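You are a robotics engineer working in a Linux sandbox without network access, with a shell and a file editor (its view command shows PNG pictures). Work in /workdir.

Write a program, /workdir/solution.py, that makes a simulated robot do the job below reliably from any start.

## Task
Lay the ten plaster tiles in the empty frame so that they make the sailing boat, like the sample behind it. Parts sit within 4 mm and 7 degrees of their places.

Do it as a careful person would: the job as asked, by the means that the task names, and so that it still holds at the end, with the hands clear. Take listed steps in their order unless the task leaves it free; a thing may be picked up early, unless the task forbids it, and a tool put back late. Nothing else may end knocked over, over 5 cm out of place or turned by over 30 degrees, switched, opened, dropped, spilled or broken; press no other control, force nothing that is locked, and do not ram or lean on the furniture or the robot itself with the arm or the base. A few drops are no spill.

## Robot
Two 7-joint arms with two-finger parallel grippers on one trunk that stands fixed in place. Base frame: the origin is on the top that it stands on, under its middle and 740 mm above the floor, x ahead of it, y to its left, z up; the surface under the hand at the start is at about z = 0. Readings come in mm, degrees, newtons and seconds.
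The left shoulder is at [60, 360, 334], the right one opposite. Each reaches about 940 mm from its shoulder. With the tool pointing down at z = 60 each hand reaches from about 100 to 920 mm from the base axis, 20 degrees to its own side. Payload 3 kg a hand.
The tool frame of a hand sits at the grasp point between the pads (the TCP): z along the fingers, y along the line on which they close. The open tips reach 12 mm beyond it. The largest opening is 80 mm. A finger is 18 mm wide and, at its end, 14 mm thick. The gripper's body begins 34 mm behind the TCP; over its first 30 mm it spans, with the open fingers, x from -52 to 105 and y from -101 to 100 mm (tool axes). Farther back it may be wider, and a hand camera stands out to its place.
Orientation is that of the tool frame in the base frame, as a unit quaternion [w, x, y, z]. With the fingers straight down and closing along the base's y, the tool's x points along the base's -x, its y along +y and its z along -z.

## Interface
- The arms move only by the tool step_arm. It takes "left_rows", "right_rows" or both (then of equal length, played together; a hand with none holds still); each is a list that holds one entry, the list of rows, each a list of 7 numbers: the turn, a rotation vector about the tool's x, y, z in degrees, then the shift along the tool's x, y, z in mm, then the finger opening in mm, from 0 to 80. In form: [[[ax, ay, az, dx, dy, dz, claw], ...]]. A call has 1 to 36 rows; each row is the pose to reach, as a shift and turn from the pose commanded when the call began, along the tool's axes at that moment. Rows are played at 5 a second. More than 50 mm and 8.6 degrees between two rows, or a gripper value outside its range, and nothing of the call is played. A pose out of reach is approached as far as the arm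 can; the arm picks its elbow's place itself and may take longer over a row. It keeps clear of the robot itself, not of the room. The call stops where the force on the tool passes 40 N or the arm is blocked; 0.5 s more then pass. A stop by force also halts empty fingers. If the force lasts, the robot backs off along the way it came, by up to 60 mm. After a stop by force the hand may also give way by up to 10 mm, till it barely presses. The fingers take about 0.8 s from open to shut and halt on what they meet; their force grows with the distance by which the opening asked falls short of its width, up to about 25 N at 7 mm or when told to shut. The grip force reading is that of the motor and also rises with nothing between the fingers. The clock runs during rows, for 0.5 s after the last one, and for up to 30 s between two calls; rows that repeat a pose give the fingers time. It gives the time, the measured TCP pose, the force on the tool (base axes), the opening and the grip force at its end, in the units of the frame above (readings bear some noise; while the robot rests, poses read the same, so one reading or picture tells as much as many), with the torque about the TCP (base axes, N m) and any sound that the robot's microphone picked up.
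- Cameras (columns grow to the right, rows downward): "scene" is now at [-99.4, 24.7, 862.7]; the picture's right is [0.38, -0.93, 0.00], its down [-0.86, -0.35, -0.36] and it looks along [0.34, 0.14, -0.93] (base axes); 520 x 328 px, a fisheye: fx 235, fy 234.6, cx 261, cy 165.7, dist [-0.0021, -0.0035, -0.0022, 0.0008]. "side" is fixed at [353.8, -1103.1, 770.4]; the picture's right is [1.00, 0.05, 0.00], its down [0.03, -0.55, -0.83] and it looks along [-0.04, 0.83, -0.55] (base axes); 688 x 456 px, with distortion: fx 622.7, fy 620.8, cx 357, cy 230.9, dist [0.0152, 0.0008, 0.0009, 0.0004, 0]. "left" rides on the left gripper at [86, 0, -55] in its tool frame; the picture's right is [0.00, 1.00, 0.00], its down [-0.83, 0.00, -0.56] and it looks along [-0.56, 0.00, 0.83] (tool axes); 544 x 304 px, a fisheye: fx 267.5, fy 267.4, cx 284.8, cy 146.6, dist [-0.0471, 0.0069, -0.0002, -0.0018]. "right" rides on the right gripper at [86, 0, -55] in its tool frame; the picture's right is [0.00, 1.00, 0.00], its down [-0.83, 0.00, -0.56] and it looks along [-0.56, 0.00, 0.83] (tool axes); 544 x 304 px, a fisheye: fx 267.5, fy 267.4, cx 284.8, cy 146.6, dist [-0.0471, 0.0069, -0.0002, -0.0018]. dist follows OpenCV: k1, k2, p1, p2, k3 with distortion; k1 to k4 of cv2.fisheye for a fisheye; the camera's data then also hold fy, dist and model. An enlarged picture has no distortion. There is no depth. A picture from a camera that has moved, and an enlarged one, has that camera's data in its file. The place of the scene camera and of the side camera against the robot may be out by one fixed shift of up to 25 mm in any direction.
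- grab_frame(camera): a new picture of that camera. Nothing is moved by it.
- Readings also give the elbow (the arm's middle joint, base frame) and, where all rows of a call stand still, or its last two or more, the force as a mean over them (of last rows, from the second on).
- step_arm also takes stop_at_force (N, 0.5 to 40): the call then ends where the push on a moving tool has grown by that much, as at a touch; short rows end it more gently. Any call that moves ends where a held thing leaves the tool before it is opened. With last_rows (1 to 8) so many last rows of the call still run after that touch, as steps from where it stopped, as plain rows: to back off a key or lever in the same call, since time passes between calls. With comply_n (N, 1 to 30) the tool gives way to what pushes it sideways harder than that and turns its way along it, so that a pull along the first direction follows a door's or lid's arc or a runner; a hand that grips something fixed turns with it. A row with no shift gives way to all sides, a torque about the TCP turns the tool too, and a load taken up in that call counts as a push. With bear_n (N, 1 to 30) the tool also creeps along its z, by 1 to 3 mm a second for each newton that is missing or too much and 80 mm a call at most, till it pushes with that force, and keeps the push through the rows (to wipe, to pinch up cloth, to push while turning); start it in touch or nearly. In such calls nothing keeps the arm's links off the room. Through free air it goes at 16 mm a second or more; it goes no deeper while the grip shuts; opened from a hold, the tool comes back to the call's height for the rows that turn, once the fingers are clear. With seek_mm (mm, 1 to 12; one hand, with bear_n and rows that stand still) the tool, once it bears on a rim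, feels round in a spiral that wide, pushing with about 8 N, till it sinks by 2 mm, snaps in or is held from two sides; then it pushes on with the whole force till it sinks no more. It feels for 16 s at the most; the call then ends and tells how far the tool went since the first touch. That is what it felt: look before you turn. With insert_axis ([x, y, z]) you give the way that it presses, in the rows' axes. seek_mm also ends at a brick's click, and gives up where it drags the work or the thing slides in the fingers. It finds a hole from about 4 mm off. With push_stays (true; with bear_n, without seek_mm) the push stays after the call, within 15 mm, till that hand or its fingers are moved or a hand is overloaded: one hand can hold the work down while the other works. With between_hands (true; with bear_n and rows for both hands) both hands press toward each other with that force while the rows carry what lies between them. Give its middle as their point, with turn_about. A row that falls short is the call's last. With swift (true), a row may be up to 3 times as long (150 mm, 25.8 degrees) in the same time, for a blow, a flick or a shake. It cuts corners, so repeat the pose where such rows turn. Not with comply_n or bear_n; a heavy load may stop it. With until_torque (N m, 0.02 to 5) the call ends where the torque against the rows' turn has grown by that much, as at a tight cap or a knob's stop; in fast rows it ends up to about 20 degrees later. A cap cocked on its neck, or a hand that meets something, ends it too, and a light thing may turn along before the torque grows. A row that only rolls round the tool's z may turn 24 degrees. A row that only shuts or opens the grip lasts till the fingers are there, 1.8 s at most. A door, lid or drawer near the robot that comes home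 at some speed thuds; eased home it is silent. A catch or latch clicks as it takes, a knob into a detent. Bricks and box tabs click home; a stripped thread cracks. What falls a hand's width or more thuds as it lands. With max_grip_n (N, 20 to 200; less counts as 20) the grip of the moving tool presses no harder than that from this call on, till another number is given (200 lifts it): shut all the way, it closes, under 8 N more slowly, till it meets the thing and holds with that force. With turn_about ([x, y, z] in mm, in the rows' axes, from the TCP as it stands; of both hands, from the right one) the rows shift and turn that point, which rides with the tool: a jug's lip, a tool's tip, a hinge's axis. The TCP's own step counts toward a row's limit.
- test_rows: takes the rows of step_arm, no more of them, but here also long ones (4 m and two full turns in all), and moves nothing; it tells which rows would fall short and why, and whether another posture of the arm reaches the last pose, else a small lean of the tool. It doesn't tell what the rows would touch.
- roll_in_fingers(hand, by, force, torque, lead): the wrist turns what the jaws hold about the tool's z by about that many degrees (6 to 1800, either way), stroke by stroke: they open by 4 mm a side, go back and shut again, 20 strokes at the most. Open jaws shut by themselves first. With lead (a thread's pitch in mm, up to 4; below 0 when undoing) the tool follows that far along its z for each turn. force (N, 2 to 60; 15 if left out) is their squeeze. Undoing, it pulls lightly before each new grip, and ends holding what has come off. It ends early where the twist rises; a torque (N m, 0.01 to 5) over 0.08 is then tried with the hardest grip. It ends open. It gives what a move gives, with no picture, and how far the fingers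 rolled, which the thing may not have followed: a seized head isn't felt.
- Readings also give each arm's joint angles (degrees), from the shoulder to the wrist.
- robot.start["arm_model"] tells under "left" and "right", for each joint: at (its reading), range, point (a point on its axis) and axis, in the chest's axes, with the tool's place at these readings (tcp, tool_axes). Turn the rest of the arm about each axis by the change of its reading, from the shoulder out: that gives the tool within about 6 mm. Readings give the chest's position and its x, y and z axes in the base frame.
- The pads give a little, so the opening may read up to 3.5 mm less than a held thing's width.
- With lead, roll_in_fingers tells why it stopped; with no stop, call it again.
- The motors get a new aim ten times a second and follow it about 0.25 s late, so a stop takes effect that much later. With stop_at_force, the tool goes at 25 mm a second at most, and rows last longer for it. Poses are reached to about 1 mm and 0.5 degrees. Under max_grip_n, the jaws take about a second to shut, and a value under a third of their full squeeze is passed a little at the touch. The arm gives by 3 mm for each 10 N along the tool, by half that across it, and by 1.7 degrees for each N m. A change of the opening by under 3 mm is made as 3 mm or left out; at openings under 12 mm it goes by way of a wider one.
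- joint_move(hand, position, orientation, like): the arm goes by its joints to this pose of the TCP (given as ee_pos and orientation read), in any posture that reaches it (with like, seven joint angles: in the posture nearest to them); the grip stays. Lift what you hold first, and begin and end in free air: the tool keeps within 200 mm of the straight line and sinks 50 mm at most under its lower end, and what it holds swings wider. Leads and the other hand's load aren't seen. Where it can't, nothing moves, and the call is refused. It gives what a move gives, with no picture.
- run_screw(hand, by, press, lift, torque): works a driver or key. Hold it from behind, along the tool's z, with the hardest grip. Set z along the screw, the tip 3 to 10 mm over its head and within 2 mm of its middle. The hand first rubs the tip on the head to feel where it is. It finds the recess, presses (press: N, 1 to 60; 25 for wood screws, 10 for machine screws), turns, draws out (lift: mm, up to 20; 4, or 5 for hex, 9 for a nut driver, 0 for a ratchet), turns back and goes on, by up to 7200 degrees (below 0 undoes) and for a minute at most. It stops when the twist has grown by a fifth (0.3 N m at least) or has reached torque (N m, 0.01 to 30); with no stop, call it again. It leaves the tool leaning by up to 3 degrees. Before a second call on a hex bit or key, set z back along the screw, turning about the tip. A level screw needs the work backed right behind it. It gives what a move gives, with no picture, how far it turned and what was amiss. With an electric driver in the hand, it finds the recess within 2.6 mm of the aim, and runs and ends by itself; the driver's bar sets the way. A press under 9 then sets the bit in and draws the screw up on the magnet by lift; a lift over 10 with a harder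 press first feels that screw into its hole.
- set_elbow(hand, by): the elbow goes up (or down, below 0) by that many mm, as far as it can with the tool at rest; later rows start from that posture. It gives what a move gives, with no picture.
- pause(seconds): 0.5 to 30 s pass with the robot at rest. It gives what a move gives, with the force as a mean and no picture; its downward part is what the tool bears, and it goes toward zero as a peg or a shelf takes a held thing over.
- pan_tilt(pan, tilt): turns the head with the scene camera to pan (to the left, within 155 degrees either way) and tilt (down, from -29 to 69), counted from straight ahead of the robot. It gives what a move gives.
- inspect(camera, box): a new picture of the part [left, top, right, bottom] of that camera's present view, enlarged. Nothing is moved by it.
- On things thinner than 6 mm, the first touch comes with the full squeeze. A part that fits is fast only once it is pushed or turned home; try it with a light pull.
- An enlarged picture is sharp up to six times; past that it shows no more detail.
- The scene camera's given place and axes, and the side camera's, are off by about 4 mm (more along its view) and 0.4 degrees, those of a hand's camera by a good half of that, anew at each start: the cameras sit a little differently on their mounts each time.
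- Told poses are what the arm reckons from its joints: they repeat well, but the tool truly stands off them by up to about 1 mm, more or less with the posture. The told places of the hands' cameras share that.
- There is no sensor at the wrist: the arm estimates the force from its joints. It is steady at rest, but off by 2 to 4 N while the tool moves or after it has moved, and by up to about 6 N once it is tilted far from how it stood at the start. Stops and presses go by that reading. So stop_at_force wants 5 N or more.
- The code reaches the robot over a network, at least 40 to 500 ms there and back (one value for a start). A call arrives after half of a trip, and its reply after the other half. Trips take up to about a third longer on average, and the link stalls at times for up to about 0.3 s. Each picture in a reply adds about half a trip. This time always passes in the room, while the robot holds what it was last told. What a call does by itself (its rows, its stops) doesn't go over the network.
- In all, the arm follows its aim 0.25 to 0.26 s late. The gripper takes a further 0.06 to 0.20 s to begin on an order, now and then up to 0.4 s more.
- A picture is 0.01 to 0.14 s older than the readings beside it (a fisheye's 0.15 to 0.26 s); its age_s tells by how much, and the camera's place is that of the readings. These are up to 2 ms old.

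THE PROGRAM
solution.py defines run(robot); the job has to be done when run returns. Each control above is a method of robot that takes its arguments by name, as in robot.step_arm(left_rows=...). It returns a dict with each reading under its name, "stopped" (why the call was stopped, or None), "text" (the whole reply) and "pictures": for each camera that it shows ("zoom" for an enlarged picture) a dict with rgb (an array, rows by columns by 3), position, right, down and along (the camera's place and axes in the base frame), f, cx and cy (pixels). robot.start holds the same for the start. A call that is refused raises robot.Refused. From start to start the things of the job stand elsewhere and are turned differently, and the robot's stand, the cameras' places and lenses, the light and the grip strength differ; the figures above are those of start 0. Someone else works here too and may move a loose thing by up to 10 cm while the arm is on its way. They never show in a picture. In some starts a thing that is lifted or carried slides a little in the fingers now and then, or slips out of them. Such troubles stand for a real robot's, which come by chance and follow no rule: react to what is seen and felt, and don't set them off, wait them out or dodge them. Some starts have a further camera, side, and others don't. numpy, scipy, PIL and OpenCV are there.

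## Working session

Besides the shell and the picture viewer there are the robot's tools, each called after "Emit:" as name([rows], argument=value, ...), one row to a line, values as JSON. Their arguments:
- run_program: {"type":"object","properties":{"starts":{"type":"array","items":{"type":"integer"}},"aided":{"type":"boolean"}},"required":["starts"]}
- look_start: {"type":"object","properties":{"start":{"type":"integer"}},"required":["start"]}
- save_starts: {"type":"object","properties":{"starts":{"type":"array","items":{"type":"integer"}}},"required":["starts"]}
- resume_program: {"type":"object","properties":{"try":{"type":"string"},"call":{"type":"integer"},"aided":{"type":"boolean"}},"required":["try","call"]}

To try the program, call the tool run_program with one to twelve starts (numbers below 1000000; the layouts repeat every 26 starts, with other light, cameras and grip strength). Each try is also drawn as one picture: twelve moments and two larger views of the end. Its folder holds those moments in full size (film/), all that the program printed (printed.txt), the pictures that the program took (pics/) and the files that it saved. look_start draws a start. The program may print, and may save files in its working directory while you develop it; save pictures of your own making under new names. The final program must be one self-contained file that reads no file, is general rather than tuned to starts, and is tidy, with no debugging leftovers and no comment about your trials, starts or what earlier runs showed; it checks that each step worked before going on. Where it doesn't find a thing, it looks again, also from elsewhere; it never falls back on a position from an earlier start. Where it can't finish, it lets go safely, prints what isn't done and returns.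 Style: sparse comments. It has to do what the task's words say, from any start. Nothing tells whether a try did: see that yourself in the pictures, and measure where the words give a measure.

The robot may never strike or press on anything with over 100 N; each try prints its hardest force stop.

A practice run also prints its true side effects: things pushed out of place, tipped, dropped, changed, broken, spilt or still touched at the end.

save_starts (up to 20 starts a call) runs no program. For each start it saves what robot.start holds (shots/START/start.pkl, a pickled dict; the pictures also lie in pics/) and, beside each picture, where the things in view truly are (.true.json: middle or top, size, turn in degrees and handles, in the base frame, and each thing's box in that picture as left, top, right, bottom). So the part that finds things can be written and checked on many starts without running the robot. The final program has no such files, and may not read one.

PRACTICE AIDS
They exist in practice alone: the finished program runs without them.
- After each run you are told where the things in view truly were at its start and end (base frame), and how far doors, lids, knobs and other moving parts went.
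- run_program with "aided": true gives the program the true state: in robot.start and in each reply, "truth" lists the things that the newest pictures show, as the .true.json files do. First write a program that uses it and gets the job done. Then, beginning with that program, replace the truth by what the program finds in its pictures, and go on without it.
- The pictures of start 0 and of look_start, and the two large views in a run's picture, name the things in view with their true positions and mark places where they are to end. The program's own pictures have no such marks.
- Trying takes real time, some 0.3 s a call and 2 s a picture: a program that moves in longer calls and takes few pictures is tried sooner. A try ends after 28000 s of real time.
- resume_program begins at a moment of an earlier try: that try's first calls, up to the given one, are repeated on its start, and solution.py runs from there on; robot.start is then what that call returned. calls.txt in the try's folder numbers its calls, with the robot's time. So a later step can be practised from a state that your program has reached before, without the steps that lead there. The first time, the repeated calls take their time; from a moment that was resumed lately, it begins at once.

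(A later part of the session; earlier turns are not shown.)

```bash
cd /workdir; cat src/p2_plan.py src/p3_arms.py
```

```text
# ---------------------------------------------------------------- the arms and their paths

HANDS = ('left', 'right')
OTHER = {'left': 'right', 'right': 'left'}
MIRROR = {'left': np.array([1, -1, 1.0]), 'right': np.ones(3)}
SHOULDER = np.array([60, -360, 334.0])
LINKS = np.array([(0, 0, 0), (0, 0, 0), (82.5, 0, 316), (-82.5, 0, 384), (0, 0, 0), (-88, 0, 0), (0, 0, 207)])
LOWEST, HIGHEST = np.array([-140, -99, -164, 6, -84, -33, -209]), np.array([140, 99, 164, 174, 84, 179, 119])
PARKED = np.array([0, -35, 0, 115, 0, 100, 0.0])
DOWN = pose(R=np.diag([-1.0, 1, -1]))
MARGIN = 12.0

# The arm as balls: link, place on it, radius. Link 7 is the tool.
BALLS = np.array([
    (0, 0, -80, 0, 56), (0, 0, -30, 0, 60), (0, 0, -20, -70, 58), (0, 0, 0, -120, 58), (0, 0, 0, -170, 60),
    (1, 0, 30, 0, 58), (1, 0, 80, 0, 56), (1, 0, 20, 70, 56), (1, 0, 0, 120, 56), (1, 0, 0, 170, 56),
    (2, 0, 0, 216, 58), (2, 30, 20, 270, 55), (2, 82, 60, 316, 53), (2, 82, 20, 316, 54),
    (3, 0, -20, 0, 54), (3, 0, -60, 0, 53), (3, -50, -20, 35, 54), (3, -82, 0, 95, 56),
    (4, 0, 0, -230, 55), (4, 0, 45, -180, 45), (4, 0, 75, -130, 35), (4, 0, 88, -75, 35), (4, 0, 82, 0, 48),
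    (4, 0, 30, 0, 48), (5, 0, -5, 0, 48), (5, -44, 0, 0, 48), (5, -88, 0, -35, 46), (5, -88, 0, 15, 46),
    (7, 0, 0, -137, 46), (7, 0, -58, -122, 30), (7, 0, 55, -110, 26),
    *[(7, 0, y, z, r) for y in (-80, -50, 50, 80) for z, r in ((-88, 28), (-56, 25))],
    (7, 0, -38, -8, 14), (7, 0, 0, -8, 14), (7, 0, 38, -8, 14), (7, 0, 0, -60, 52), (7, 86, 0, -55, 22)], float)
BALL_LINK, BALL_SIZE = BALLS[:, 0].astype(int), BALLS[:, 4]
FIXTURES = [(pose(), rosette(6, 52, 52), 0, 90), (pose((8, 0, 0)), rect(68, 30), 60, 120),
            (pose((12, 0, 0), rot(1, -6.8)), rosette(4, 27, 27), 0, 900),
            *[(flat(60, y, 0), rosette(16, 98, 98), 0, 150) for y in (-360, 360)]]


def tool(x, y, z, yaw, lean=0.0):
    """The tool pointing down; a lean tips it about the line on which the fingers close."""
    return flat(x, y, yaw, z) @ pose(R=rot(1, lean)) @ DOWN


def key_of(T):
    return np.r_[T[:3, 3], np.degrees([np.arctan2(-T[0, 1], T[1, 1]), np.arctan2(T[2, 0], -T[2, 2])])]


def chain(q):
    R, p, links = np.eye(3), np.broadcast_to(SHOULDER, q.shape[:-1] + (3,)), []
    for i in range(7):
        R = R @ rot(1 if i % 2 else 2, q[..., i])
        links.append((p, R))
        p = p + R @ LINKS[i]
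    return links + [(p, R)]


def forward(hand, q):
    p, R = chain(q)[-1]
    return p * MIRROR[hand], R * np.outer(MIRROR[hand], MIRROR[hand])


def balls(hand, q):
    out = np.empty(q.shape[:-1] + (len(BALLS), 3))
    for i, (p, R) in enumerate(chain(q)):
        out[..., BALL_LINK == i, :] = p[..., None, :] + BALLS[BALL_LINK == i, 1:4] @ np.swapaxes(R, -1, -2)
    return out * MIRROR[hand]


def postures(hand, T):
    """Joint angles that reach a pose, for a grid of angles of the last joint."""
    j7 = np.arange(-204, 115, 2.0)
    p, R = T[:3, 3] * MIRROR[hand], T[:3, :3] * np.outer(MIRROR[hand], MIRROR[hand])
    R6 = R @ rot(2, -j7)
    V = p - R @ LINKS[6] - R6 @ LINKS[5] - SHOULDER
    upper, fore = np.linalg.norm(LINKS[2:4], axis=1)
    bend = np.arctan2(np.abs(LINKS[2:4, 0]), LINKS[2:4, 2]).sum()
    with np.errstate(invalid='ignore'):
        j4 = np.degrees(np.arccos(((V * V).sum(1) - upper ** 2 - fore ** 2) / (2 * upper * fore)) + bend)
        V4, V6 = rot(1, -j4) @ LINKS[2] + LINKS[3], np.einsum('nij,ni->nj', R6, V)
        j5 = np.degrees(np.arcsin(-V6[:, 1] / V4[:, 0]))
    j6 = wrap(np.degrees(np.arctan2(V4[:, 0] * np.cos(np.radians(j5)), V4[:, 2]) - np.arctan2(V6[:, 0], V6[:, 2])))
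    R3 = R6 @ rot(1, -j6) @ rot(2, -j5) @ rot(1, -j4)
    j1, j3 = np.degrees([np.arctan2(R3[:, 1, 2], R3[:, 0, 2]), np.arctan2(R3[:, 2, 1], -R3[:, 2, 0])])
    j2 = np.degrees(np.arccos(np.clip(R3[:, 2, 2], -1, 1)))
    q = np.vstack([np.c_[j1, j2, j3, j4, j5, j6, j7], np.c_[wrap(j1 + 180), -j2, wrap(j3 + 180), j4, j5, j6, j7]])
    return q[((q > LOWEST + 4) & (q < HIGHEST - 4)).all(1)]


def distances(a, b):
    """How far postures lie apart; with the upper arm upright, the first and third joint trade at little cost."""
    trade = np.subtract.outer(a[:, 0] - a[:, 2], b[:, 0] - b[:, 2]) ** 2 / 2
    free = 1 - np.clip(np.maximum.outer(np.abs(a[:, 1]), np.abs(b[:, 1])) / 8, 0.4, 1) ** 2
    return np.sqrt(np.maximum(0, cdist(a, b, 'sqeuclidean') - free * trade))


class Room:
    """What the arms have to keep clear of. They stay over the part of the table that the work takes up."""

    def __init__(self):
        self.limit = np.array([720.0, 510.0])
        self.solids = list(FIXTURES)
        self.low = []

    def distance(self, P):
        return np.min([distance_to(solid, P) for solid in self.solids] + [(self.limit - P[..., :2]).min(-1)], 0)

    def headroom(self, P):
        return np.min([distance_to(solid, P) for solid in self.low if P[:, 2].min() < 75] + [P[:, 2] + 8], 0)


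class Planner:
    """Paths for one arm while the other is parked; load holds the corners of what it carries, in tool axes."""

    def __init__(self, room, hand, load=(), other=PARKED):
        self.room, self.hand, self.load = room, hand, np.reshape(load, (-1, 3))
        self.other = balls(OTHER[hand], other)

    def clearance(self, q):
        B, (p, R) = balls(self.hand, q), forward(self.hand, q)
        moving, root, tip = BALL_LINK >= 2, BALL_LINK <= 2, BALL_LINK >= 5
        P, size = B[:, moving], BALL_SIZE[moving]
        others = (cdist(P.reshape(-1, 3), self.other) - BALL_SIZE - 18).min(1).reshape(P.shape[:2])
        own = np.linalg.norm(B[:, root, None] - B[:, None, tip], axis=-1) - BALL_SIZE[root, None] - BALL_SIZE[tip]
        # The elbow folds less far when the forearm's bulge faces the shoulder.
        fold = MARGIN + 8 * (163 + np.clip((q[:, 4] + 60) / 3, 0, 8) - q[:, 3])
        return np.min([(np.minimum(self.room.distance(P), others) - size).min(1), own.min((1, 2)), fold,
                       (B[..., 2] - BALL_SIZE - 45)[:, BALL_LINK < 7].min(1), self.room.headroom(B[:, -1]) - 13,
                       self.room.distance(p[:, None] + self.load @ np.swapaxes(R, 1, 2)).min(1, initial=999) + 15], 0)

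    def options(self, T, margin=MARGIN):
        """Free postures at a pose, and how awkward each is."""
        q = postures(self.hand, T)
        if not len(q):
            return q, np.zeros(0)
        clear, slack = self.clearance(q), np.minimum(q - LOWEST, HIGHEST - q)
        strain = (np.maximum(0, 1 - slack / 20) ** 2).sum(1) * 2 + np.maximum(0, 1 - clear / 60) ** 2 * 3
        strain += (q[:, 4] / 90) ** 2 + (q[:, 2] / 90) ** 2 + np.maximum(0, 1 - q[:, 3] / 60) * 5
        strain += np.maximum(0, 22 - clear) / 5
        return q[clear > margin], strain[clear > margin]

    def ease(self, T):
        return self.options(T)[1].min(initial=np.inf)

    def courses(self, a, b):
        """Tool paths between two keys (x, y, z, yaw, lean), the likeliest first."""
        vias = [(a[:3] + b[:3]) / 2, (*a[:2], b[2]), (*b[:2], a[2]),
                *product((230, 310, 390), (-480, -340, -200, -70, 70, 200, 340, 480), {a[2], b[2]})]
        if not len(self.load):
            vias += [(*b[:2], 260), (*a[:2], 260)]
        body = np.vstack([BALLS[BALL_LINK == 7, 1:], np.c_[self.load, np.zeros(len(self.load))]])
        short = wrap(b[3] - a[3])
        for turn in (short, short - np.copysign(360, short)):
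            change, found = np.array([turn, b[4] - a[4]]), []
            for via, (first, last) in product(vias, ((0.5, 0.5), (0, 1), (0, 0), (1, 1))):
                ends = np.array([a, *[(*p, *(a[3:] + k * change)) for p, k in ((via, first), (via, last), (b[:3], 1))]])
                counts = np.ceil(np.linalg.norm(np.diff(ends, axis=0) / (25, 25, 25, 10, 6), axis=1)).astype(int)
                keys = np.vstack([a] + [np.linspace(u, v, n + 1)[1:] for u, v, n in zip(ends, ends[1:], counts)])
                radius = np.linalg.norm(keys[:, :2] - (SHOULDER * MIRROR[self.hand])[:2], axis=1)
                found.append((len(keys) + np.maximum(0, 310 - radius).sum() / 15, keys))
            tried = 0
            for _, keys in sorted(found, key=lambda m: m[0]):
                P = keys[:, None, :3] + body[:, :3] @ DOWN[:3, :3] @ rot(1, -keys[:, 4]) @ rot(2, -keys[:, 3])
                clear = (self.room.distance(P) - body[:, 3]).min(1)
                if clear.min() > min(2 * MARGIN, clear[0] - 1, clear[-1] - 1):
                    tried += 1
                    yield keys
                if tried == 4:
                    break

    def follow(self, keys, start, goal, margin):
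        """The cheapest run of postures along a tool path: cost, joint angles."""
        layers = []
        for key in keys:
            layers.append(self.options(tool(*key), margin))
            if not len(layers[-1][0]):
                return np.inf, None
        layers = [layers[0] if start is None else (start[None], np.zeros(1))] + layers
        layers.append(layers[-1] if goal is None else (goal[None], np.zeros(1)))
        q, strain = (np.concatenate(part) for part in zip(*layers))
        bounds = np.cumsum([0] + [len(layer[0]) for layer in layers])
        edges = [(np.full(bounds[1], len(q)), np.arange(bounds[1]), 1 + 100 * strain[:bounds[1]])]
        for lo, mid, hi in zip(bounds, bounds[1:], bounds[2:]):
            apart = distances(q[lo:mid], q[lo:hi])
            i, j = np.nonzero(apart < 40)
            edges.append((i + lo, j + lo, 1 + apart[i, j] + apart[i, j] ** 2 / 60 + 4 * strain[j + lo]))
        i, j, weight = (np.concatenate(part) for part in zip(*edges))
        cost, before = dijkstra(csr_matrix((weight, (i, j)), shape=(len(q) + 1,) * 2), indices=len(q), return_predecessors=True)
        cost = cost[bounds[-2]:-1] + 100 * strain[bounds[-2]:]
        path = [bounds[-2] + cost.argmin()]
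        while 0 <= before[path[-1]] < len(q):
            path.append(before[path[-1]])
        return cost.min(), q[path[::-1]]

    def direct(self, a, b, margin):
        """Whether the joints may run straight from one posture to another."""
        q = np.linspace(a, b, int(np.abs(b - a).max() / 3) + 3)
        p, R = forward(self.hand, q)
        stray = np.linalg.norm(p - np.linspace(p[0], p[-1], len(p)), axis=1).max()
        rise = p[:, 2] - np.linspace(p[0, 2], p[-1, 2], len(p))
        if len(self.load):
            level = (R[:, 2] @ R[0, 2]).min() > np.cos(np.radians(4)) and -3 < rise.min() and rise.max() < 12
        else:
            level = R[:, 2, 2].max() < -0.75 and p[:, 2].min() > min(p[0, 2], p[-1, 2]) - 8
        return level and stray < 100 and np.abs(b - a).max() < 130 and self.clearance(q).min() > margin

    def sweep(self, a, b):
        """Waypoints that take an empty hand between two postures however it tips on the way, or None."""
        floor = min(70, *forward(self.hand, np.array([a, b]))[0][:, 2]) - 3
        for aside, up, early in product((0, -25, 25), (1, 2, 0, 3), (0, -0.5, 0.5)):
            via = (a + b) / 2 + (aside, -10 * up, 0, -8 * up, 0, 10 * up, early * (b - a)[6])
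            q = np.vstack([np.linspace(a, via, 31)[:-1], np.linspace(via, b, 31)])
            clear, (p, R) = self.clearance(q), forward(self.hand, q)
            if clear.min() > min(30, clear[0] - 2, clear[-1] - 2) and p[:, 2].min() > floor and R[:, 2, 2].max() < -0.6:
                return q[::15]

    def route(self, A, B, start=None, goal=None):
        """Cost and joint waypoints from one tool pose to another; either end's posture may be left free."""
        margin = MARGIN if start is None else min(MARGIN, self.clearance(start[None])[0] - 2)
        best = np.inf, None
        for keys in self.courses(key_of(A), key_of(B)):
            best = min(best, self.follow(keys, start, goal, margin), key=lambda m: m[0])
            if best[0] < 45 * len(keys) + 150:
                break
        cost, q = best
        if cost == np.inf:
            return cost, None
        clear, stops = self.clearance(q), [0]
        while stops[-1] < len(q) - 1:
            i = stops[-1]
            stops.append(next(j for j in range(len(q) - 1, i, -1) if j == i + 1 or
                              self.direct(q[i], q[j], min(35, clear[i:j + 1].min() - 3))))
        return cost, q[stops]


# ---------------------------------------------------------------- grips

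TIP, PAD, FINGER = 12.0, 9.0, 14.0
LIFT = 52.0


class Grip:
    """A way to hold a tile by its relief: the tool's pose on the tile, the width held and how unsteady it is."""

    def __init__(self, tile, yaw, lean=0.0):
        self.yaw = yaw
        rim = along_outline(tile.relief, 0.3, 0)[0]

        def jaws(turn):
            x, y = (rim @ rot(2, yaw + turn)[:2, :2]).T
            y = y[np.abs(x) < PAD - 1]
            return y.min(), y.max()

        low, high = jaws(0)
        self.width = high - low
        height = SLAB + 0.9 + TIP * np.cos(np.radians(lean)) + PAD * np.sin(np.radians(abs(lean)))
        self.T = flat(0, 0, yaw) @ tool(lean / 10, (low + high) / 2, height, 0, lean)
        self.pinch = flat(0, 0, yaw) @ pose((0, (low + high) / 2, 20))
        self.load = carry(np.linalg.inv(self.T), at_height(tile.outline, 0))
        one, two = (np.ptp(jaws(turn)) - self.width for turn in (-7, 7))
        self.holds = min(one, two) > -0.05 or abs(one - two) < 0.6
        # A grip that doesn't hold turns the tile as the fingers close.
        self.least = self.width if self.holds else min(np.ptp(jaws(turn)) for turn in range(-80, 81, 8))
        self.flaw = (min(1.2, max(0, 0.3 - min(one, two)) * 2) + self.width / 30 + abs(lean) / 15
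                     + min(1.5, abs(one - two) / 2) * (min(one, two) < 0) + (self.width - self.least) / 12)

    def fingers(self, T, spare):
        """The ground that both fingers cover when they stand off the relief by spare."""
        return outline_at(T @ self.pinch, rect(PAD, self.width / 2 + spare + FINGER))


@lru_cache
def firm_grips(tile):
    kept = []
    for grip in sorted((Grip(tile, yaw) for yaw in range(0, 180, 3)), key=lambda grip: grip.flaw):
        if grip.holds and all(abs(wrap(2 * (grip.yaw - other.yaw))) > 50 for other in kept):
            kept.append(grip)
    return kept + [Grip(tile, grip.yaw + 180) for grip in kept]


@lru_cache
def fetching_grips(tile):
    """Also slanted and leaning grips, for a tile that lies in a tight place."""
    firm = {(grip.yaw, 0): grip for grip in firm_grips(tile)}
    yaws = sorted({yaw for yaw, _ in firm} | set(range(0, 360, 10)))
    return [firm.get(key) or Grip(tile, *key) for key in product(yaws, (0, -12, 12, -22, 22, -30, 30, -37, 37))]


# ---------------------------------------------------------------- the robot

class Trouble(Exception):
    """A step did not work."""


class NoWay(Trouble):
    """There is no room for a move."""


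class Lost(Trouble):
    """A thing has to be found again: a tile that was last known at a place, or else the frame."""

    def __init__(self, text, place=None):
        super().__init__(text)
        self.place = place


class Blocked(Lost):
    """Something lies in the way in the frame."""


class Arms:
    """The robot's readings, moves and pictures."""

    def __init__(self, robot):
        self.robot, self.now, self.room = robot, robot.start, Room()
        self.aim = {hand: self.at(hand) for hand in HANDS}
        self.opening, self.trail = dict.fromkeys(HANDS, 80.0), {hand: [] for hand in HANDS}
        self.fix = {camera: np.eye(4) for camera in (*HANDS, 'scene')}
        self.lens = {camera: self.picture(camera) for camera in HANDS}
        self.mount = {hand: np.linalg.inv(self.at(hand)) @ self.lens[hand].told for hand in HANDS}

    def at(self, hand):
        w, x, y, z = self.now[hand + '_orientation']
        return pose(self.now[hand + '_ee_pos'], Rotation.from_quat([x, y, z, w]).as_matrix())

    def joints(self, hand):
        return np.array(self.now[hand + '_joint angles'], float)

    def gap(self, hand):
        return self.now[hand + '_finger_gap']

    def planner(self, hand, load=()):
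        return Planner(self.room, hand, load, self.joints(OTHER[hand]))

    def step(self, hand, *poses, opening=None, pace=25.0, rest=1, **options):
        """Short straight moves through the poses; tells whether the last one was reached."""
        if opening is not None:
            self.opening[hand] = float(np.clip(opening, 0, 80))
        ends = [np.zeros(6)] + [untwist(np.linalg.inv(self.aim[hand]) @ T) for T in poses]
        rows = []
        for a, b in zip(ends, ends[1:]):
            count = max(np.linalg.norm((b - a)[:3]) / pace, np.linalg.norm((b - a)[3:]) / 6, 1)
            rows += list(np.linspace(a, b, int(np.ceil(count)) + 1)[1:])
        rows = [[*map(float, np.roll(row, 3)), self.opening[hand]] for row in rows + ends[-1:] * rest]
        if len(rows) > 36:
            raise Trouble('too far for a short move')
        self.now = self.robot.step_arm(**{hand + '_rows': [rows]}, **options)
        self.aim[hand] = self.aim[hand] @ twist(ends[-1])
        short = untwist(np.linalg.inv(self.aim[hand]) @ self.at(hand))
        reached = not self.now['stopped'] and np.linalg.norm(short[:3]) < 2.5 and np.linalg.norm(short[3:]) < 1.5
        if not reached:
            self.aim[hand] = self.at(hand)
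        return reached

    def jaws(self, hand, opening):
        self.step(hand, opening=opening, rest=3)

    def rise(self, hand, z, **options):
        return self.step(hand, raised(self.aim[hand], max(0, z - self.aim[hand][2, 3])), **options)

    def swing(self, hand, q, splits=2):
        """Move by the joints; a move that the robot finds no way for is made in parts."""
        T, start = pose(*forward(hand, q)), self.joints(hand)
        x, y, z, w = map(float, Rotation.from_matrix(T[:3, :3]).as_quat())
        try:
            self.now = self.robot.joint_move(hand=hand, position=T[:3, 3].tolist(), orientation=[w, x, y, z], like=q.tolist())
        except self.robot.Refused:
            note('refused leg', hand, start, q, key_of(self.at(hand)), key_of(T))
            if splits and np.abs(q - start).max() > 20:
                self.swing(hand, (start + q) / 2, splits - 1)
                self.swing(hand, q, splits - 1)
            elif not self.step(hand, T):
                raise NoWay('the arm does not get there')
            return
        self.aim[hand] = T if max(offset(T, self.at(hand))) < 2 and not self.now['stopped'] else self.at(hand)
        if self.now['stopped']:
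            raise Trouble(f'the arm was stopped: {self.now["stopped"]}')

    def follow_route(self, hand, T, goal, load=()):
        planner = self.planner(hand, load)
        _, stops = planner.route(self.at(hand), T, self.joints(hand), goal)
        if stops is None and goal is not None and not len(load):
            stops = planner.sweep(self.joints(hand), goal)
        for q in () if stops is None else stops[1:]:
            self.trail[hand].append(self.joints(hand))
            try:
                self.swing(hand, q)
            except NoWay:
                self.swing(hand, self.trail[hand].pop())
                return False
        return stops is not None

    def travel(self, hand, T, goal=None, load=()):
        """Go to a pose through free air, with the other arm out of the way."""
        self.park(OTHER[hand])
        if self.follow_route(hand, T, goal, load):
            return
        if not len(load):
            self.park(hand)
            if self.follow_route(hand, T, goal):
                return
        raise NoWay('there is no free way')

    def park(self, hand):
        """Bring an empty hand up to its side; where there is no way from here, first back the way it came."""
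        while np.abs(self.joints(hand) - PARKED).max() > 6:
            if self.planner(hand).direct(self.joints(hand), PARKED, 40):
                self.swing(hand, PARKED)
                break
            if self.follow_route(hand, pose(*forward(hand, PARKED)), PARKED):
                break
            if not self.trail[hand]:
                raise NoWay('there is no free way to the side')
            self.swing(hand, self.trail[hand].pop())
        self.trail[hand].clear()

    def fingers(self, hand):
        """The fingers and the gripper's body, as things that hide the view."""
        T, g = self.at(hand) @ ACROSS, self.gap(hand) / 2
        finger = np.array([(g - 1.5, -36), (g + 28, -36), (g + 16, 13), (g - 1.5, 13)])
        return [(T, finger, -11, 11), (T, finger[::-1] * (-1, 1), -11, 11), (T, rect(104, 33) - (0, 66), -27, 27)]

    def view(self, camera, picture):
        return View(picture, self.fix[camera], self.fingers(camera) if camera in HANDS else ())

    def picture(self, camera):
        return self.view(camera, self.robot.grab_frame(camera=camera)['pictures'][camera])

    def close_up(self, camera, points):
        """An enlarged picture of the part of the view that holds the points."""
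        lens = self.lens[camera]
        if camera in HANDS:
            lens.T = self.at(camera) @ self.mount[camera]
        uv, size = lens.project(points), np.array(lens.rgb.shape[1::-1])
        low = np.clip(uv.min(0), 0, size - 60)
        high = np.clip(uv.max(0), low + 60, size)
        reply = self.robot.inspect(camera=camera, box=[int(v) for v in (*low, *high)])
        return self.view(camera, reply['pictures']['zoom'])


def around(T, radius):
    return np.vstack([at_height(rosette(6, radius, radius) + T[:2, 3], T[2, 3] + z) for z in (0, RELIEF)])
```

```bash
cd /workdir; cat src/p4_survey.py
```

```text
# ---------------------------------------------------------------- what stands where

ON_TABLE, ON_FLOOR, TIPPED = (3, 3, 0.4, 0.1, 0.1, 5), (2, 2, 0.5, 0.5, 0.5, 3), (3, 3, 3, 6, 6, 5)
FRAME_SPREAD = (2, 2, 0.5, 0.15, 0.15, 1)


def overturned(T):
    return T[2, 2] < 0.57


def sits_right(tile, T):
    return T is not None and offset(tile.home, T)[0] < 3.5 and offset(tile.home, T)[1] < 4.5


class Table:
    """The places of the sample, the frame and the tiles, and the ways to find them. Laid tiles count from the frame."""

    def __init__(self, arms):
        self.arms, self.room = arms, arms.room
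        self.frame = self.sample = None
        self.loose, self.laid, self.hints = {}, {}, {}
        self.sides = cycle((0, 10, 20, 5, 15, 25, 12))

    def places(self):
        return {**self.loose, **{tile: self.frame @ T for tile, T in self.laid.items()}}

    def missing(self):
        return [tile for tile in TILES if tile not in self.places()]

    def on_frame(self, tile, T, spare=0.0):
        return gap_between(outline_at(T, tile.outline), outline_at(self.frame, FRAME_OUT)) < spare

    def blind(self, near=None, but=None):
        """The sample and the tiles near a place, as things that hide the view."""
        return [Sample.solid(self.sample)] + [solid for tile, T in self.places().items() for solid in tile.solids(T)
                                              if tile is not but and near is not None and offset(T, near)[0] < 130]

    def update_room(self, but=None):
        self.room.solids = FIXTURES + [Sample.solid(self.sample)]
        self.room.low = [(self.frame, FRAME_OUT, 0, FLOOR + RELIEF)]
        self.room.low += [(T, tile.outline, 0, RELIEF) for tile, T in self.loose.items() if tile is not but]

    def scene_views(self, pan=0):
        for hand in HANDS:
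            self.arms.park(hand)
        self.arms.robot.pan_tilt(pan=pan, tilt=68)
        self.arms.robot.pause(seconds=0.5)
        self.arms.lens['scene'] = self.arms.picture('scene')
        return [self.arms.close_up('scene', at_height(rect(340, 270) + (370, y), 0)) for y in (-280, 70, 420)]

    def find_sample(self, views):
        guesses = [m for view in views for m in Chart(view, (300, -400), (950, 550), 2.5).sample_guesses()]
        score, T = max(guesses, key=lambda m: m[0], default=(0, None))
        if score < 0.05:
            raise Trouble('the sample is not in sight')
        self.sample = T

    def find_frame(self, views):
        blind = self.blind()
        found = [best_fit([view], Frame, Chart(view, (40, -400), (620, 500), 2.5, blind).frame_guesses(),
                          (8, 8, 15, 0.3, 0.3, 4), (8, 4, 2), blind) for view in views]
        quality, T = max(found, key=lambda m: m[0])
        note('scene frame', quality)
        if quality < 0.35:
            raise Trouble('the frame is not in sight')
        upright = yaw_of(self.sample if self.frame is None else self.frame)
        self.frame = flat(*T[:2, 3], upright + wrap(2 * (yaw_of(T) - upright)) / 2)
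        self.update_room()
        return T[:3, 3]

    def vacant(self, T, apart):
        return all(offset(T, other)[0] > apart for other in self.places().values())

    def find_tiles(self, views):
        """Note where the pictures show the missing tiles; gives the places where they only hint at one."""
        found, hints, blind = [], [], self.blind()
        for view in views:
            chart = Chart(view, (-40, -620), (700, 720), 1.5, blind)
            for tile in self.missing():
                guesses = [m for m in chart.tile_guesses(tile) if self.vacant(m[1], 22)]
                found.append((*best_fit([view], tile, guesses, ON_TABLE, (4, 2, 1.5), blind, feet=False), tile))
        for quality, T, tile in sorted(found, key=lambda m: -m[0]):
            if quality > 0.2 and tile not in self.loose and self.vacant(T, 22) and not self.on_frame(tile, T, -3):
                note('found', tile.name, quality, T[:2, 3])
                in_front = T[0, 3] < self.sample[0, 3] + 20
                if quality > (0.45 if in_front else 0.6):
                    self.loose[tile] = level(T)
                elif in_front and all(offset(T, other)[0] > 60 for other in hints):
                    hints.append(level(T))
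        return hints

    def survey(self):
        for hand in HANDS:
            self.arms.rise(hand, 380)
            self.arms.swing(hand, PARKED)
        views = self.scene_views()
        self.find_sample(views)
        seen = self.find_frame(views)
        for hand in HANDS:
            self.calibrate(hand)
        for view in views:
            view.move(pose(self.frame[:3, 3] - seen))
        self.arms.fix['scene'] = np.linalg.inv(views[0].told) @ views[0].T
        self.find_sample(views)
        self.find_tiles(views)
        self.room.limit = np.array([self.sample[0, 3] + 150, max([510] + [T[1, 3] + 150 for T in self.loose.values()])])

    def lookouts(self, hand, xy):
        """Easy poses from which the hand camera shows a place, from different sides, with their awkwardness."""
        planner, found, chosen = Planner(self.room, hand), [], []
        for yaw in range(next(self.sides), 360, 30):
            options = [flat(*xy, yaw) @ tool(ahead, 0, z, 0) for ahead, z in product((-35, 0, 40), (130, 170))]
            found.append(min(((planner.ease(T), yaw, T) for T in options), key=lambda m: m[0]))
        for ease, yaw, T in sorted(found, key=lambda m: m[0]):
            if ease < np.inf and all(abs(wrap(yaw - other)) > 80 for _, other, _ in chosen):
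                chosen.append((ease, yaw, T))
        return [(ease, T) for ease, _, T in chosen[:3]]

    def look_round(self, place, radius, hand=None):
        """Close pictures of a place from up to three sides."""
        options = {h: self.lookouts(h, place[:2, 3]) for h in ([hand] if hand else HANDS)}
        hand = max(options, key=lambda h: sum(1 / (1 + ease) for ease, _ in options[h]))
        for _, T in options[hand]:
            try:
                self.arms.travel(hand, T)
            except NoWay:
                continue
            self.arms.step(hand, opening=80)
            yield hand, self.arms.close_up(hand, around(place, radius))

    def frame_in(self, view, blind, reach):
        """The frame as a hand camera shows it, within reach of where it was: share of edges that agree, pose."""
        xy, steps = self.frame[:2, 3], np.arange(-(reach // 45), reach // 45 + 1) * 45
        chart, search = Chart(view, xy - 160 - reach, xy + 160 + reach, 2.0, blind), (5, 5, 3, 0.6, 0.6, 3)
        guesses = [m for shift in product(steps, steps)
                   for m in chart.match(Frame, xy + shift, yaw_of(self.frame), 24, min(reach / 2, 35))]
        _, T = best_fit([view], Frame, guesses, search, (6, 3, 1.5), blind)
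        # A pose that is off by the rim's width fits most edges, too.
        guesses = [start @ flat(x, y, 0) for start, by in ((T, 16), (self.frame, 4)) if start is not None
                   for x, y in product((0, -by, by), repeat=2)]
        fits = [fit([view], Frame, level(T), search, (6, 3, 1.5, 0.8), blind) for T in guesses]
        return max(((share * (doubt[:2].max() < 1.5 and chart.agreement(Frame, T[None])[0] > 0.08), T)
                    for T, share, doubt in fits), key=lambda m: m[0])

    def calibrate(self, hand):
        """Find how the hand camera really sits, from views of the frame."""
        told, seen = [], []
        for _, view in self.look_round(self.frame, 150, hand):
            share, T = self.frame_in(view, self.blind(), 50)
            if share > 0.78:
                told.append(view.told)
                seen.append(np.linalg.inv(view.T) @ T)
                self.frame = level(T)
        corners = at_height(FRAME_OUT, RIM)

        def misses(x):
            wanted = carry(self.frame @ flat(*x[6:]), corners)
            return np.r_[np.ravel([carry(a @ twist(x[:6]) @ b, corners) - wanted for a, b in zip(told, seen)]),
                         x[:6] / (5, 5, 5, 0.5, 0.5, 0.5)]

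        x = least_squares(misses, np.zeros(9), loss='soft_l1').x
        note('calibrated', hand, x, np.abs(misses(x)[:-6]).max(initial=0), len(seen))
        if len(seen) < 2 or np.abs(misses(x)[:-6]).max() > 2.5:
            raise Trouble(f'the {hand} camera gives no steady view of the frame')
        self.arms.fix[hand], self.frame = twist(x[:6]), self.frame @ flat(*x[6:])

    def follow_frame(self, hand, close, blind=()):
        """Measure the frame from where the hand is; tells how far it lay from where it was thought to be."""
        old, wide, blind = self.frame, self.arms.picture(hand), [*blind, *self.blind(self.frame)]
        T, share, doubt = fit([close, wide], Frame, level(old), FRAME_SPREAD, blind=blind)
        note('frame', share, untwist(np.linalg.inv(old) @ T), doubt)
        if share < 0.8:
            _, guess = self.frame_in(wide, blind, 110)
            other, better, _ = fit([close, wide], Frame, level(guess), FRAME_SPREAD, blind=blind)
            note('frame again', share, better, untwist(np.linalg.inv(old) @ other))
            if better > share + 0.05:
                T, share = other, better
        if share < 0.55:
            raise Lost('the frame is not where it was')
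        self.frame = T if offset(old, T)[0] < 4 else level(T)
        self.update_room()
        return max(offset(old, T))

    def look_at(self, hand, tile):
        """Find a loose tile again from close by; tells how far it lay from where it was thought to be."""
        T = self.loose.pop(tile)
        blind, lying = self.blind(), T[2, 3] < 1
        for view in (lambda: self.arms.close_up(hand, around(T, tile.size + 40)), lambda: self.arms.picture(hand)):
            view = view()
            chart = Chart(view, T[:2, 3] - 170, T[:2, 3] + 170, 1.0, blind)
            guesses = [(chart.agreement(tile, T[None])[0], T)]
            if lying:
                guesses += chart.match(tile, T[:2, 3], yaw_of(T), 12, 20) + chart.tile_guesses(tile)
            guesses = [m for m in guesses if self.vacant(m[1], 15)]
            quality, seen = best_fit([view], tile, guesses, ON_TABLE if lying else (2, 2, 0.6, 1, 1, 3), (3, 1.5, 0.8), blind)
            note('look', tile.name, quality, None if seen is None else untwist(np.linalg.inv(T) @ seen))
            if quality > (0.18 if seen is not None and max(offset(T, seen)) < 10 else 0.42):
                self.loose[tile] = level(seen) if lying else seen
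                return max(offset(T, seen))
        raise Lost(f'the {tile.name} is not where it was', T)

    def lying_pose(self, views, charts, tile):
        """The best pose for a tile that lies face up, perhaps tipped or on other things: quality, pose."""
        guesses = []
        for chart in charts:
            for _, T in chart.tile_guesses(tile):
                ray = chart.view.eye - T[:3, 3] - (0, 0, RELIEF)
                poses = np.array([pose(ray * z / ray[2]) @ T for z in range(0, 44, 4)])
                scores = np.prod([other.agreement(tile, poses) for other in charts], 0)
                guesses.append((scores.max(), poses[scores.argmax()]))
        guesses = sorted((m for m in guesses if self.vacant(m[1], 10)), key=lambda m: -m[0])[:4]
        return best_fit(views, tile, [tumble(charts, tile, T) for _, T in guesses], TIPPED, (3, 2, 1.2, 0.8), self.blind())

    def fallen_pose(self, views, tile, xy):
        alike = [solid for other, T in self.places().items()
                 for solid, colour in zip(other.solids(T), other.colours) if colour in tile.colours]
        return any_way_up([Chart(view, xy - 170, xy + 170, 1.0, self.blind() + alike, 0) for view in views], tile, xy)

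    def locate(self, place, again=True):
        """Look round a place for missing tiles, however they lie; what shows only faintly gets a second look."""
        views, xy, faint = [view for _, view in self.look_round(place, 130)], place[:2, 3], None
        charts = [Chart(view, xy - 170, xy + 170, 1.0, self.blind()) for view in views]
        for tile in self.missing() if views else ():
            quality, T = self.lying_pose(views, charts, tile)
            note('locate', tile.name, quality, None if T is None else untwist(T), None if T is None else tilt_of(T))
            score, fallen = self.fallen_pose(views, tile, xy) if quality < 0.45 and views[1:] else (0, place)
            note('fallen', score, carry(fallen, tile.middle), fallen[:3, 2])
            sure = score > 0.2 + max(quality, 0.25 + 0.2 * abs(fallen[2, 2])) and np.linalg.norm(fallen[:2, 3] - xy) < 70
            if sure and overturned(fallen):
                self.loose[tile] = fallen
            elif quality > 0.3:
                inside, aside = tile.settled(np.linalg.inv(self.frame) @ T, FLOOR), tile.settled(T, 0)
                if sits_right(tile, inside):
                    self.laid[tile] = inside
                else:
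                    self.loose[tile] = aside if aside is not None else T if inside is None else self.frame @ inside
            elif score > 0.33:
                faint = flat(*fallen[:2, 3], 0)
        if again and faint is not None:
            self.locate(faint, False)

    def search(self, hint=None):
        """Look for the missing tiles: near the hint, from the head, on the frame, then with each hand from above."""
        def visit(places):
            for place in places:
                if self.missing() and place is not None:
                    self.locate(place)

        visit([hint])
        self.hints = {tile: self.hints.get(tile, hint) for tile in self.missing()}
        if self.missing():
            views = self.scene_views()
            self.find_frame(views)
            visit([*self.find_tiles(views)[:2], self.frame, *self.hints.values()])
        for turn, hand in product((10, -25, 40), HANDS):
            if self.missing():
                for arm in HANDS:
                    self.arms.park(arm)
                self.arms.swing(hand, np.array([turn / 3, -25, 0, 125, 0, 122, turn], float))
                self.arms.jaws(hand, 80)
                views = [self.arms.close_up(hand, around(flat(270, -y * MIRROR[hand][1], 0), 250)) for y in (400, 150)]
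                self.arms.swing(hand, PARKED)
                visit(self.find_tiles(views)[:1])

    def check(self, views, tiles, needed):
        """Measure laid tiles in views that count from the frame; gives those that are seen to sit right."""
        good = []
        for tile in tiles:
            T = self.laid[tile]
            blind = [other.solids(at)[1] for other, at in self.laid.items() if other is not tile]
            seen, share, doubt = fit(views, tile, T, TIPPED if views[1:] else ON_FLOOR, (2, 1, 0.7), blind, feet=False)
            note('  check', len(views), tile.name[:12], share, untwist(np.linalg.inv(tile.home) @ seen), np.abs(carry(seen, at_height(tile.outline, SLAB))[:, 2] - 28).max(), doubt)
            seen = tile.settled(seen, FLOOR)
            if share > needed and doubt[:2].max() < 0.8 and sits_right(tile, seen):
                good.append(tile)
                if share > 0.7 and doubt[:2].max() < 0.45:
                    self.laid[tile] = seen
        return good

    def from_frame(self, hand, view):
        """Measure the frame in a view, and count the view from it."""
        self.follow_frame(hand, view)
        view.blind += self.blind()
        view.move(np.linalg.inv(self.frame))
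        return view

    def inspect(self, tiles):
        """Make sure from several sides that these tiles sit right; those that don't count as missing."""
        tiles, views = [tile for tile in tiles if tile in self.laid], []
        for hand, view in self.look_round(self.frame, 140):
            views.append(self.from_frame(hand, view))
            good = self.check(views, tiles, 0.6) if views[1:] else []
            tiles = [tile for tile in tiles if tile not in good]
            if not tiles:
                return
        for tile in tiles:
            del self.laid[tile]
        raise Lost('a tile does not sit right', self.frame)
```

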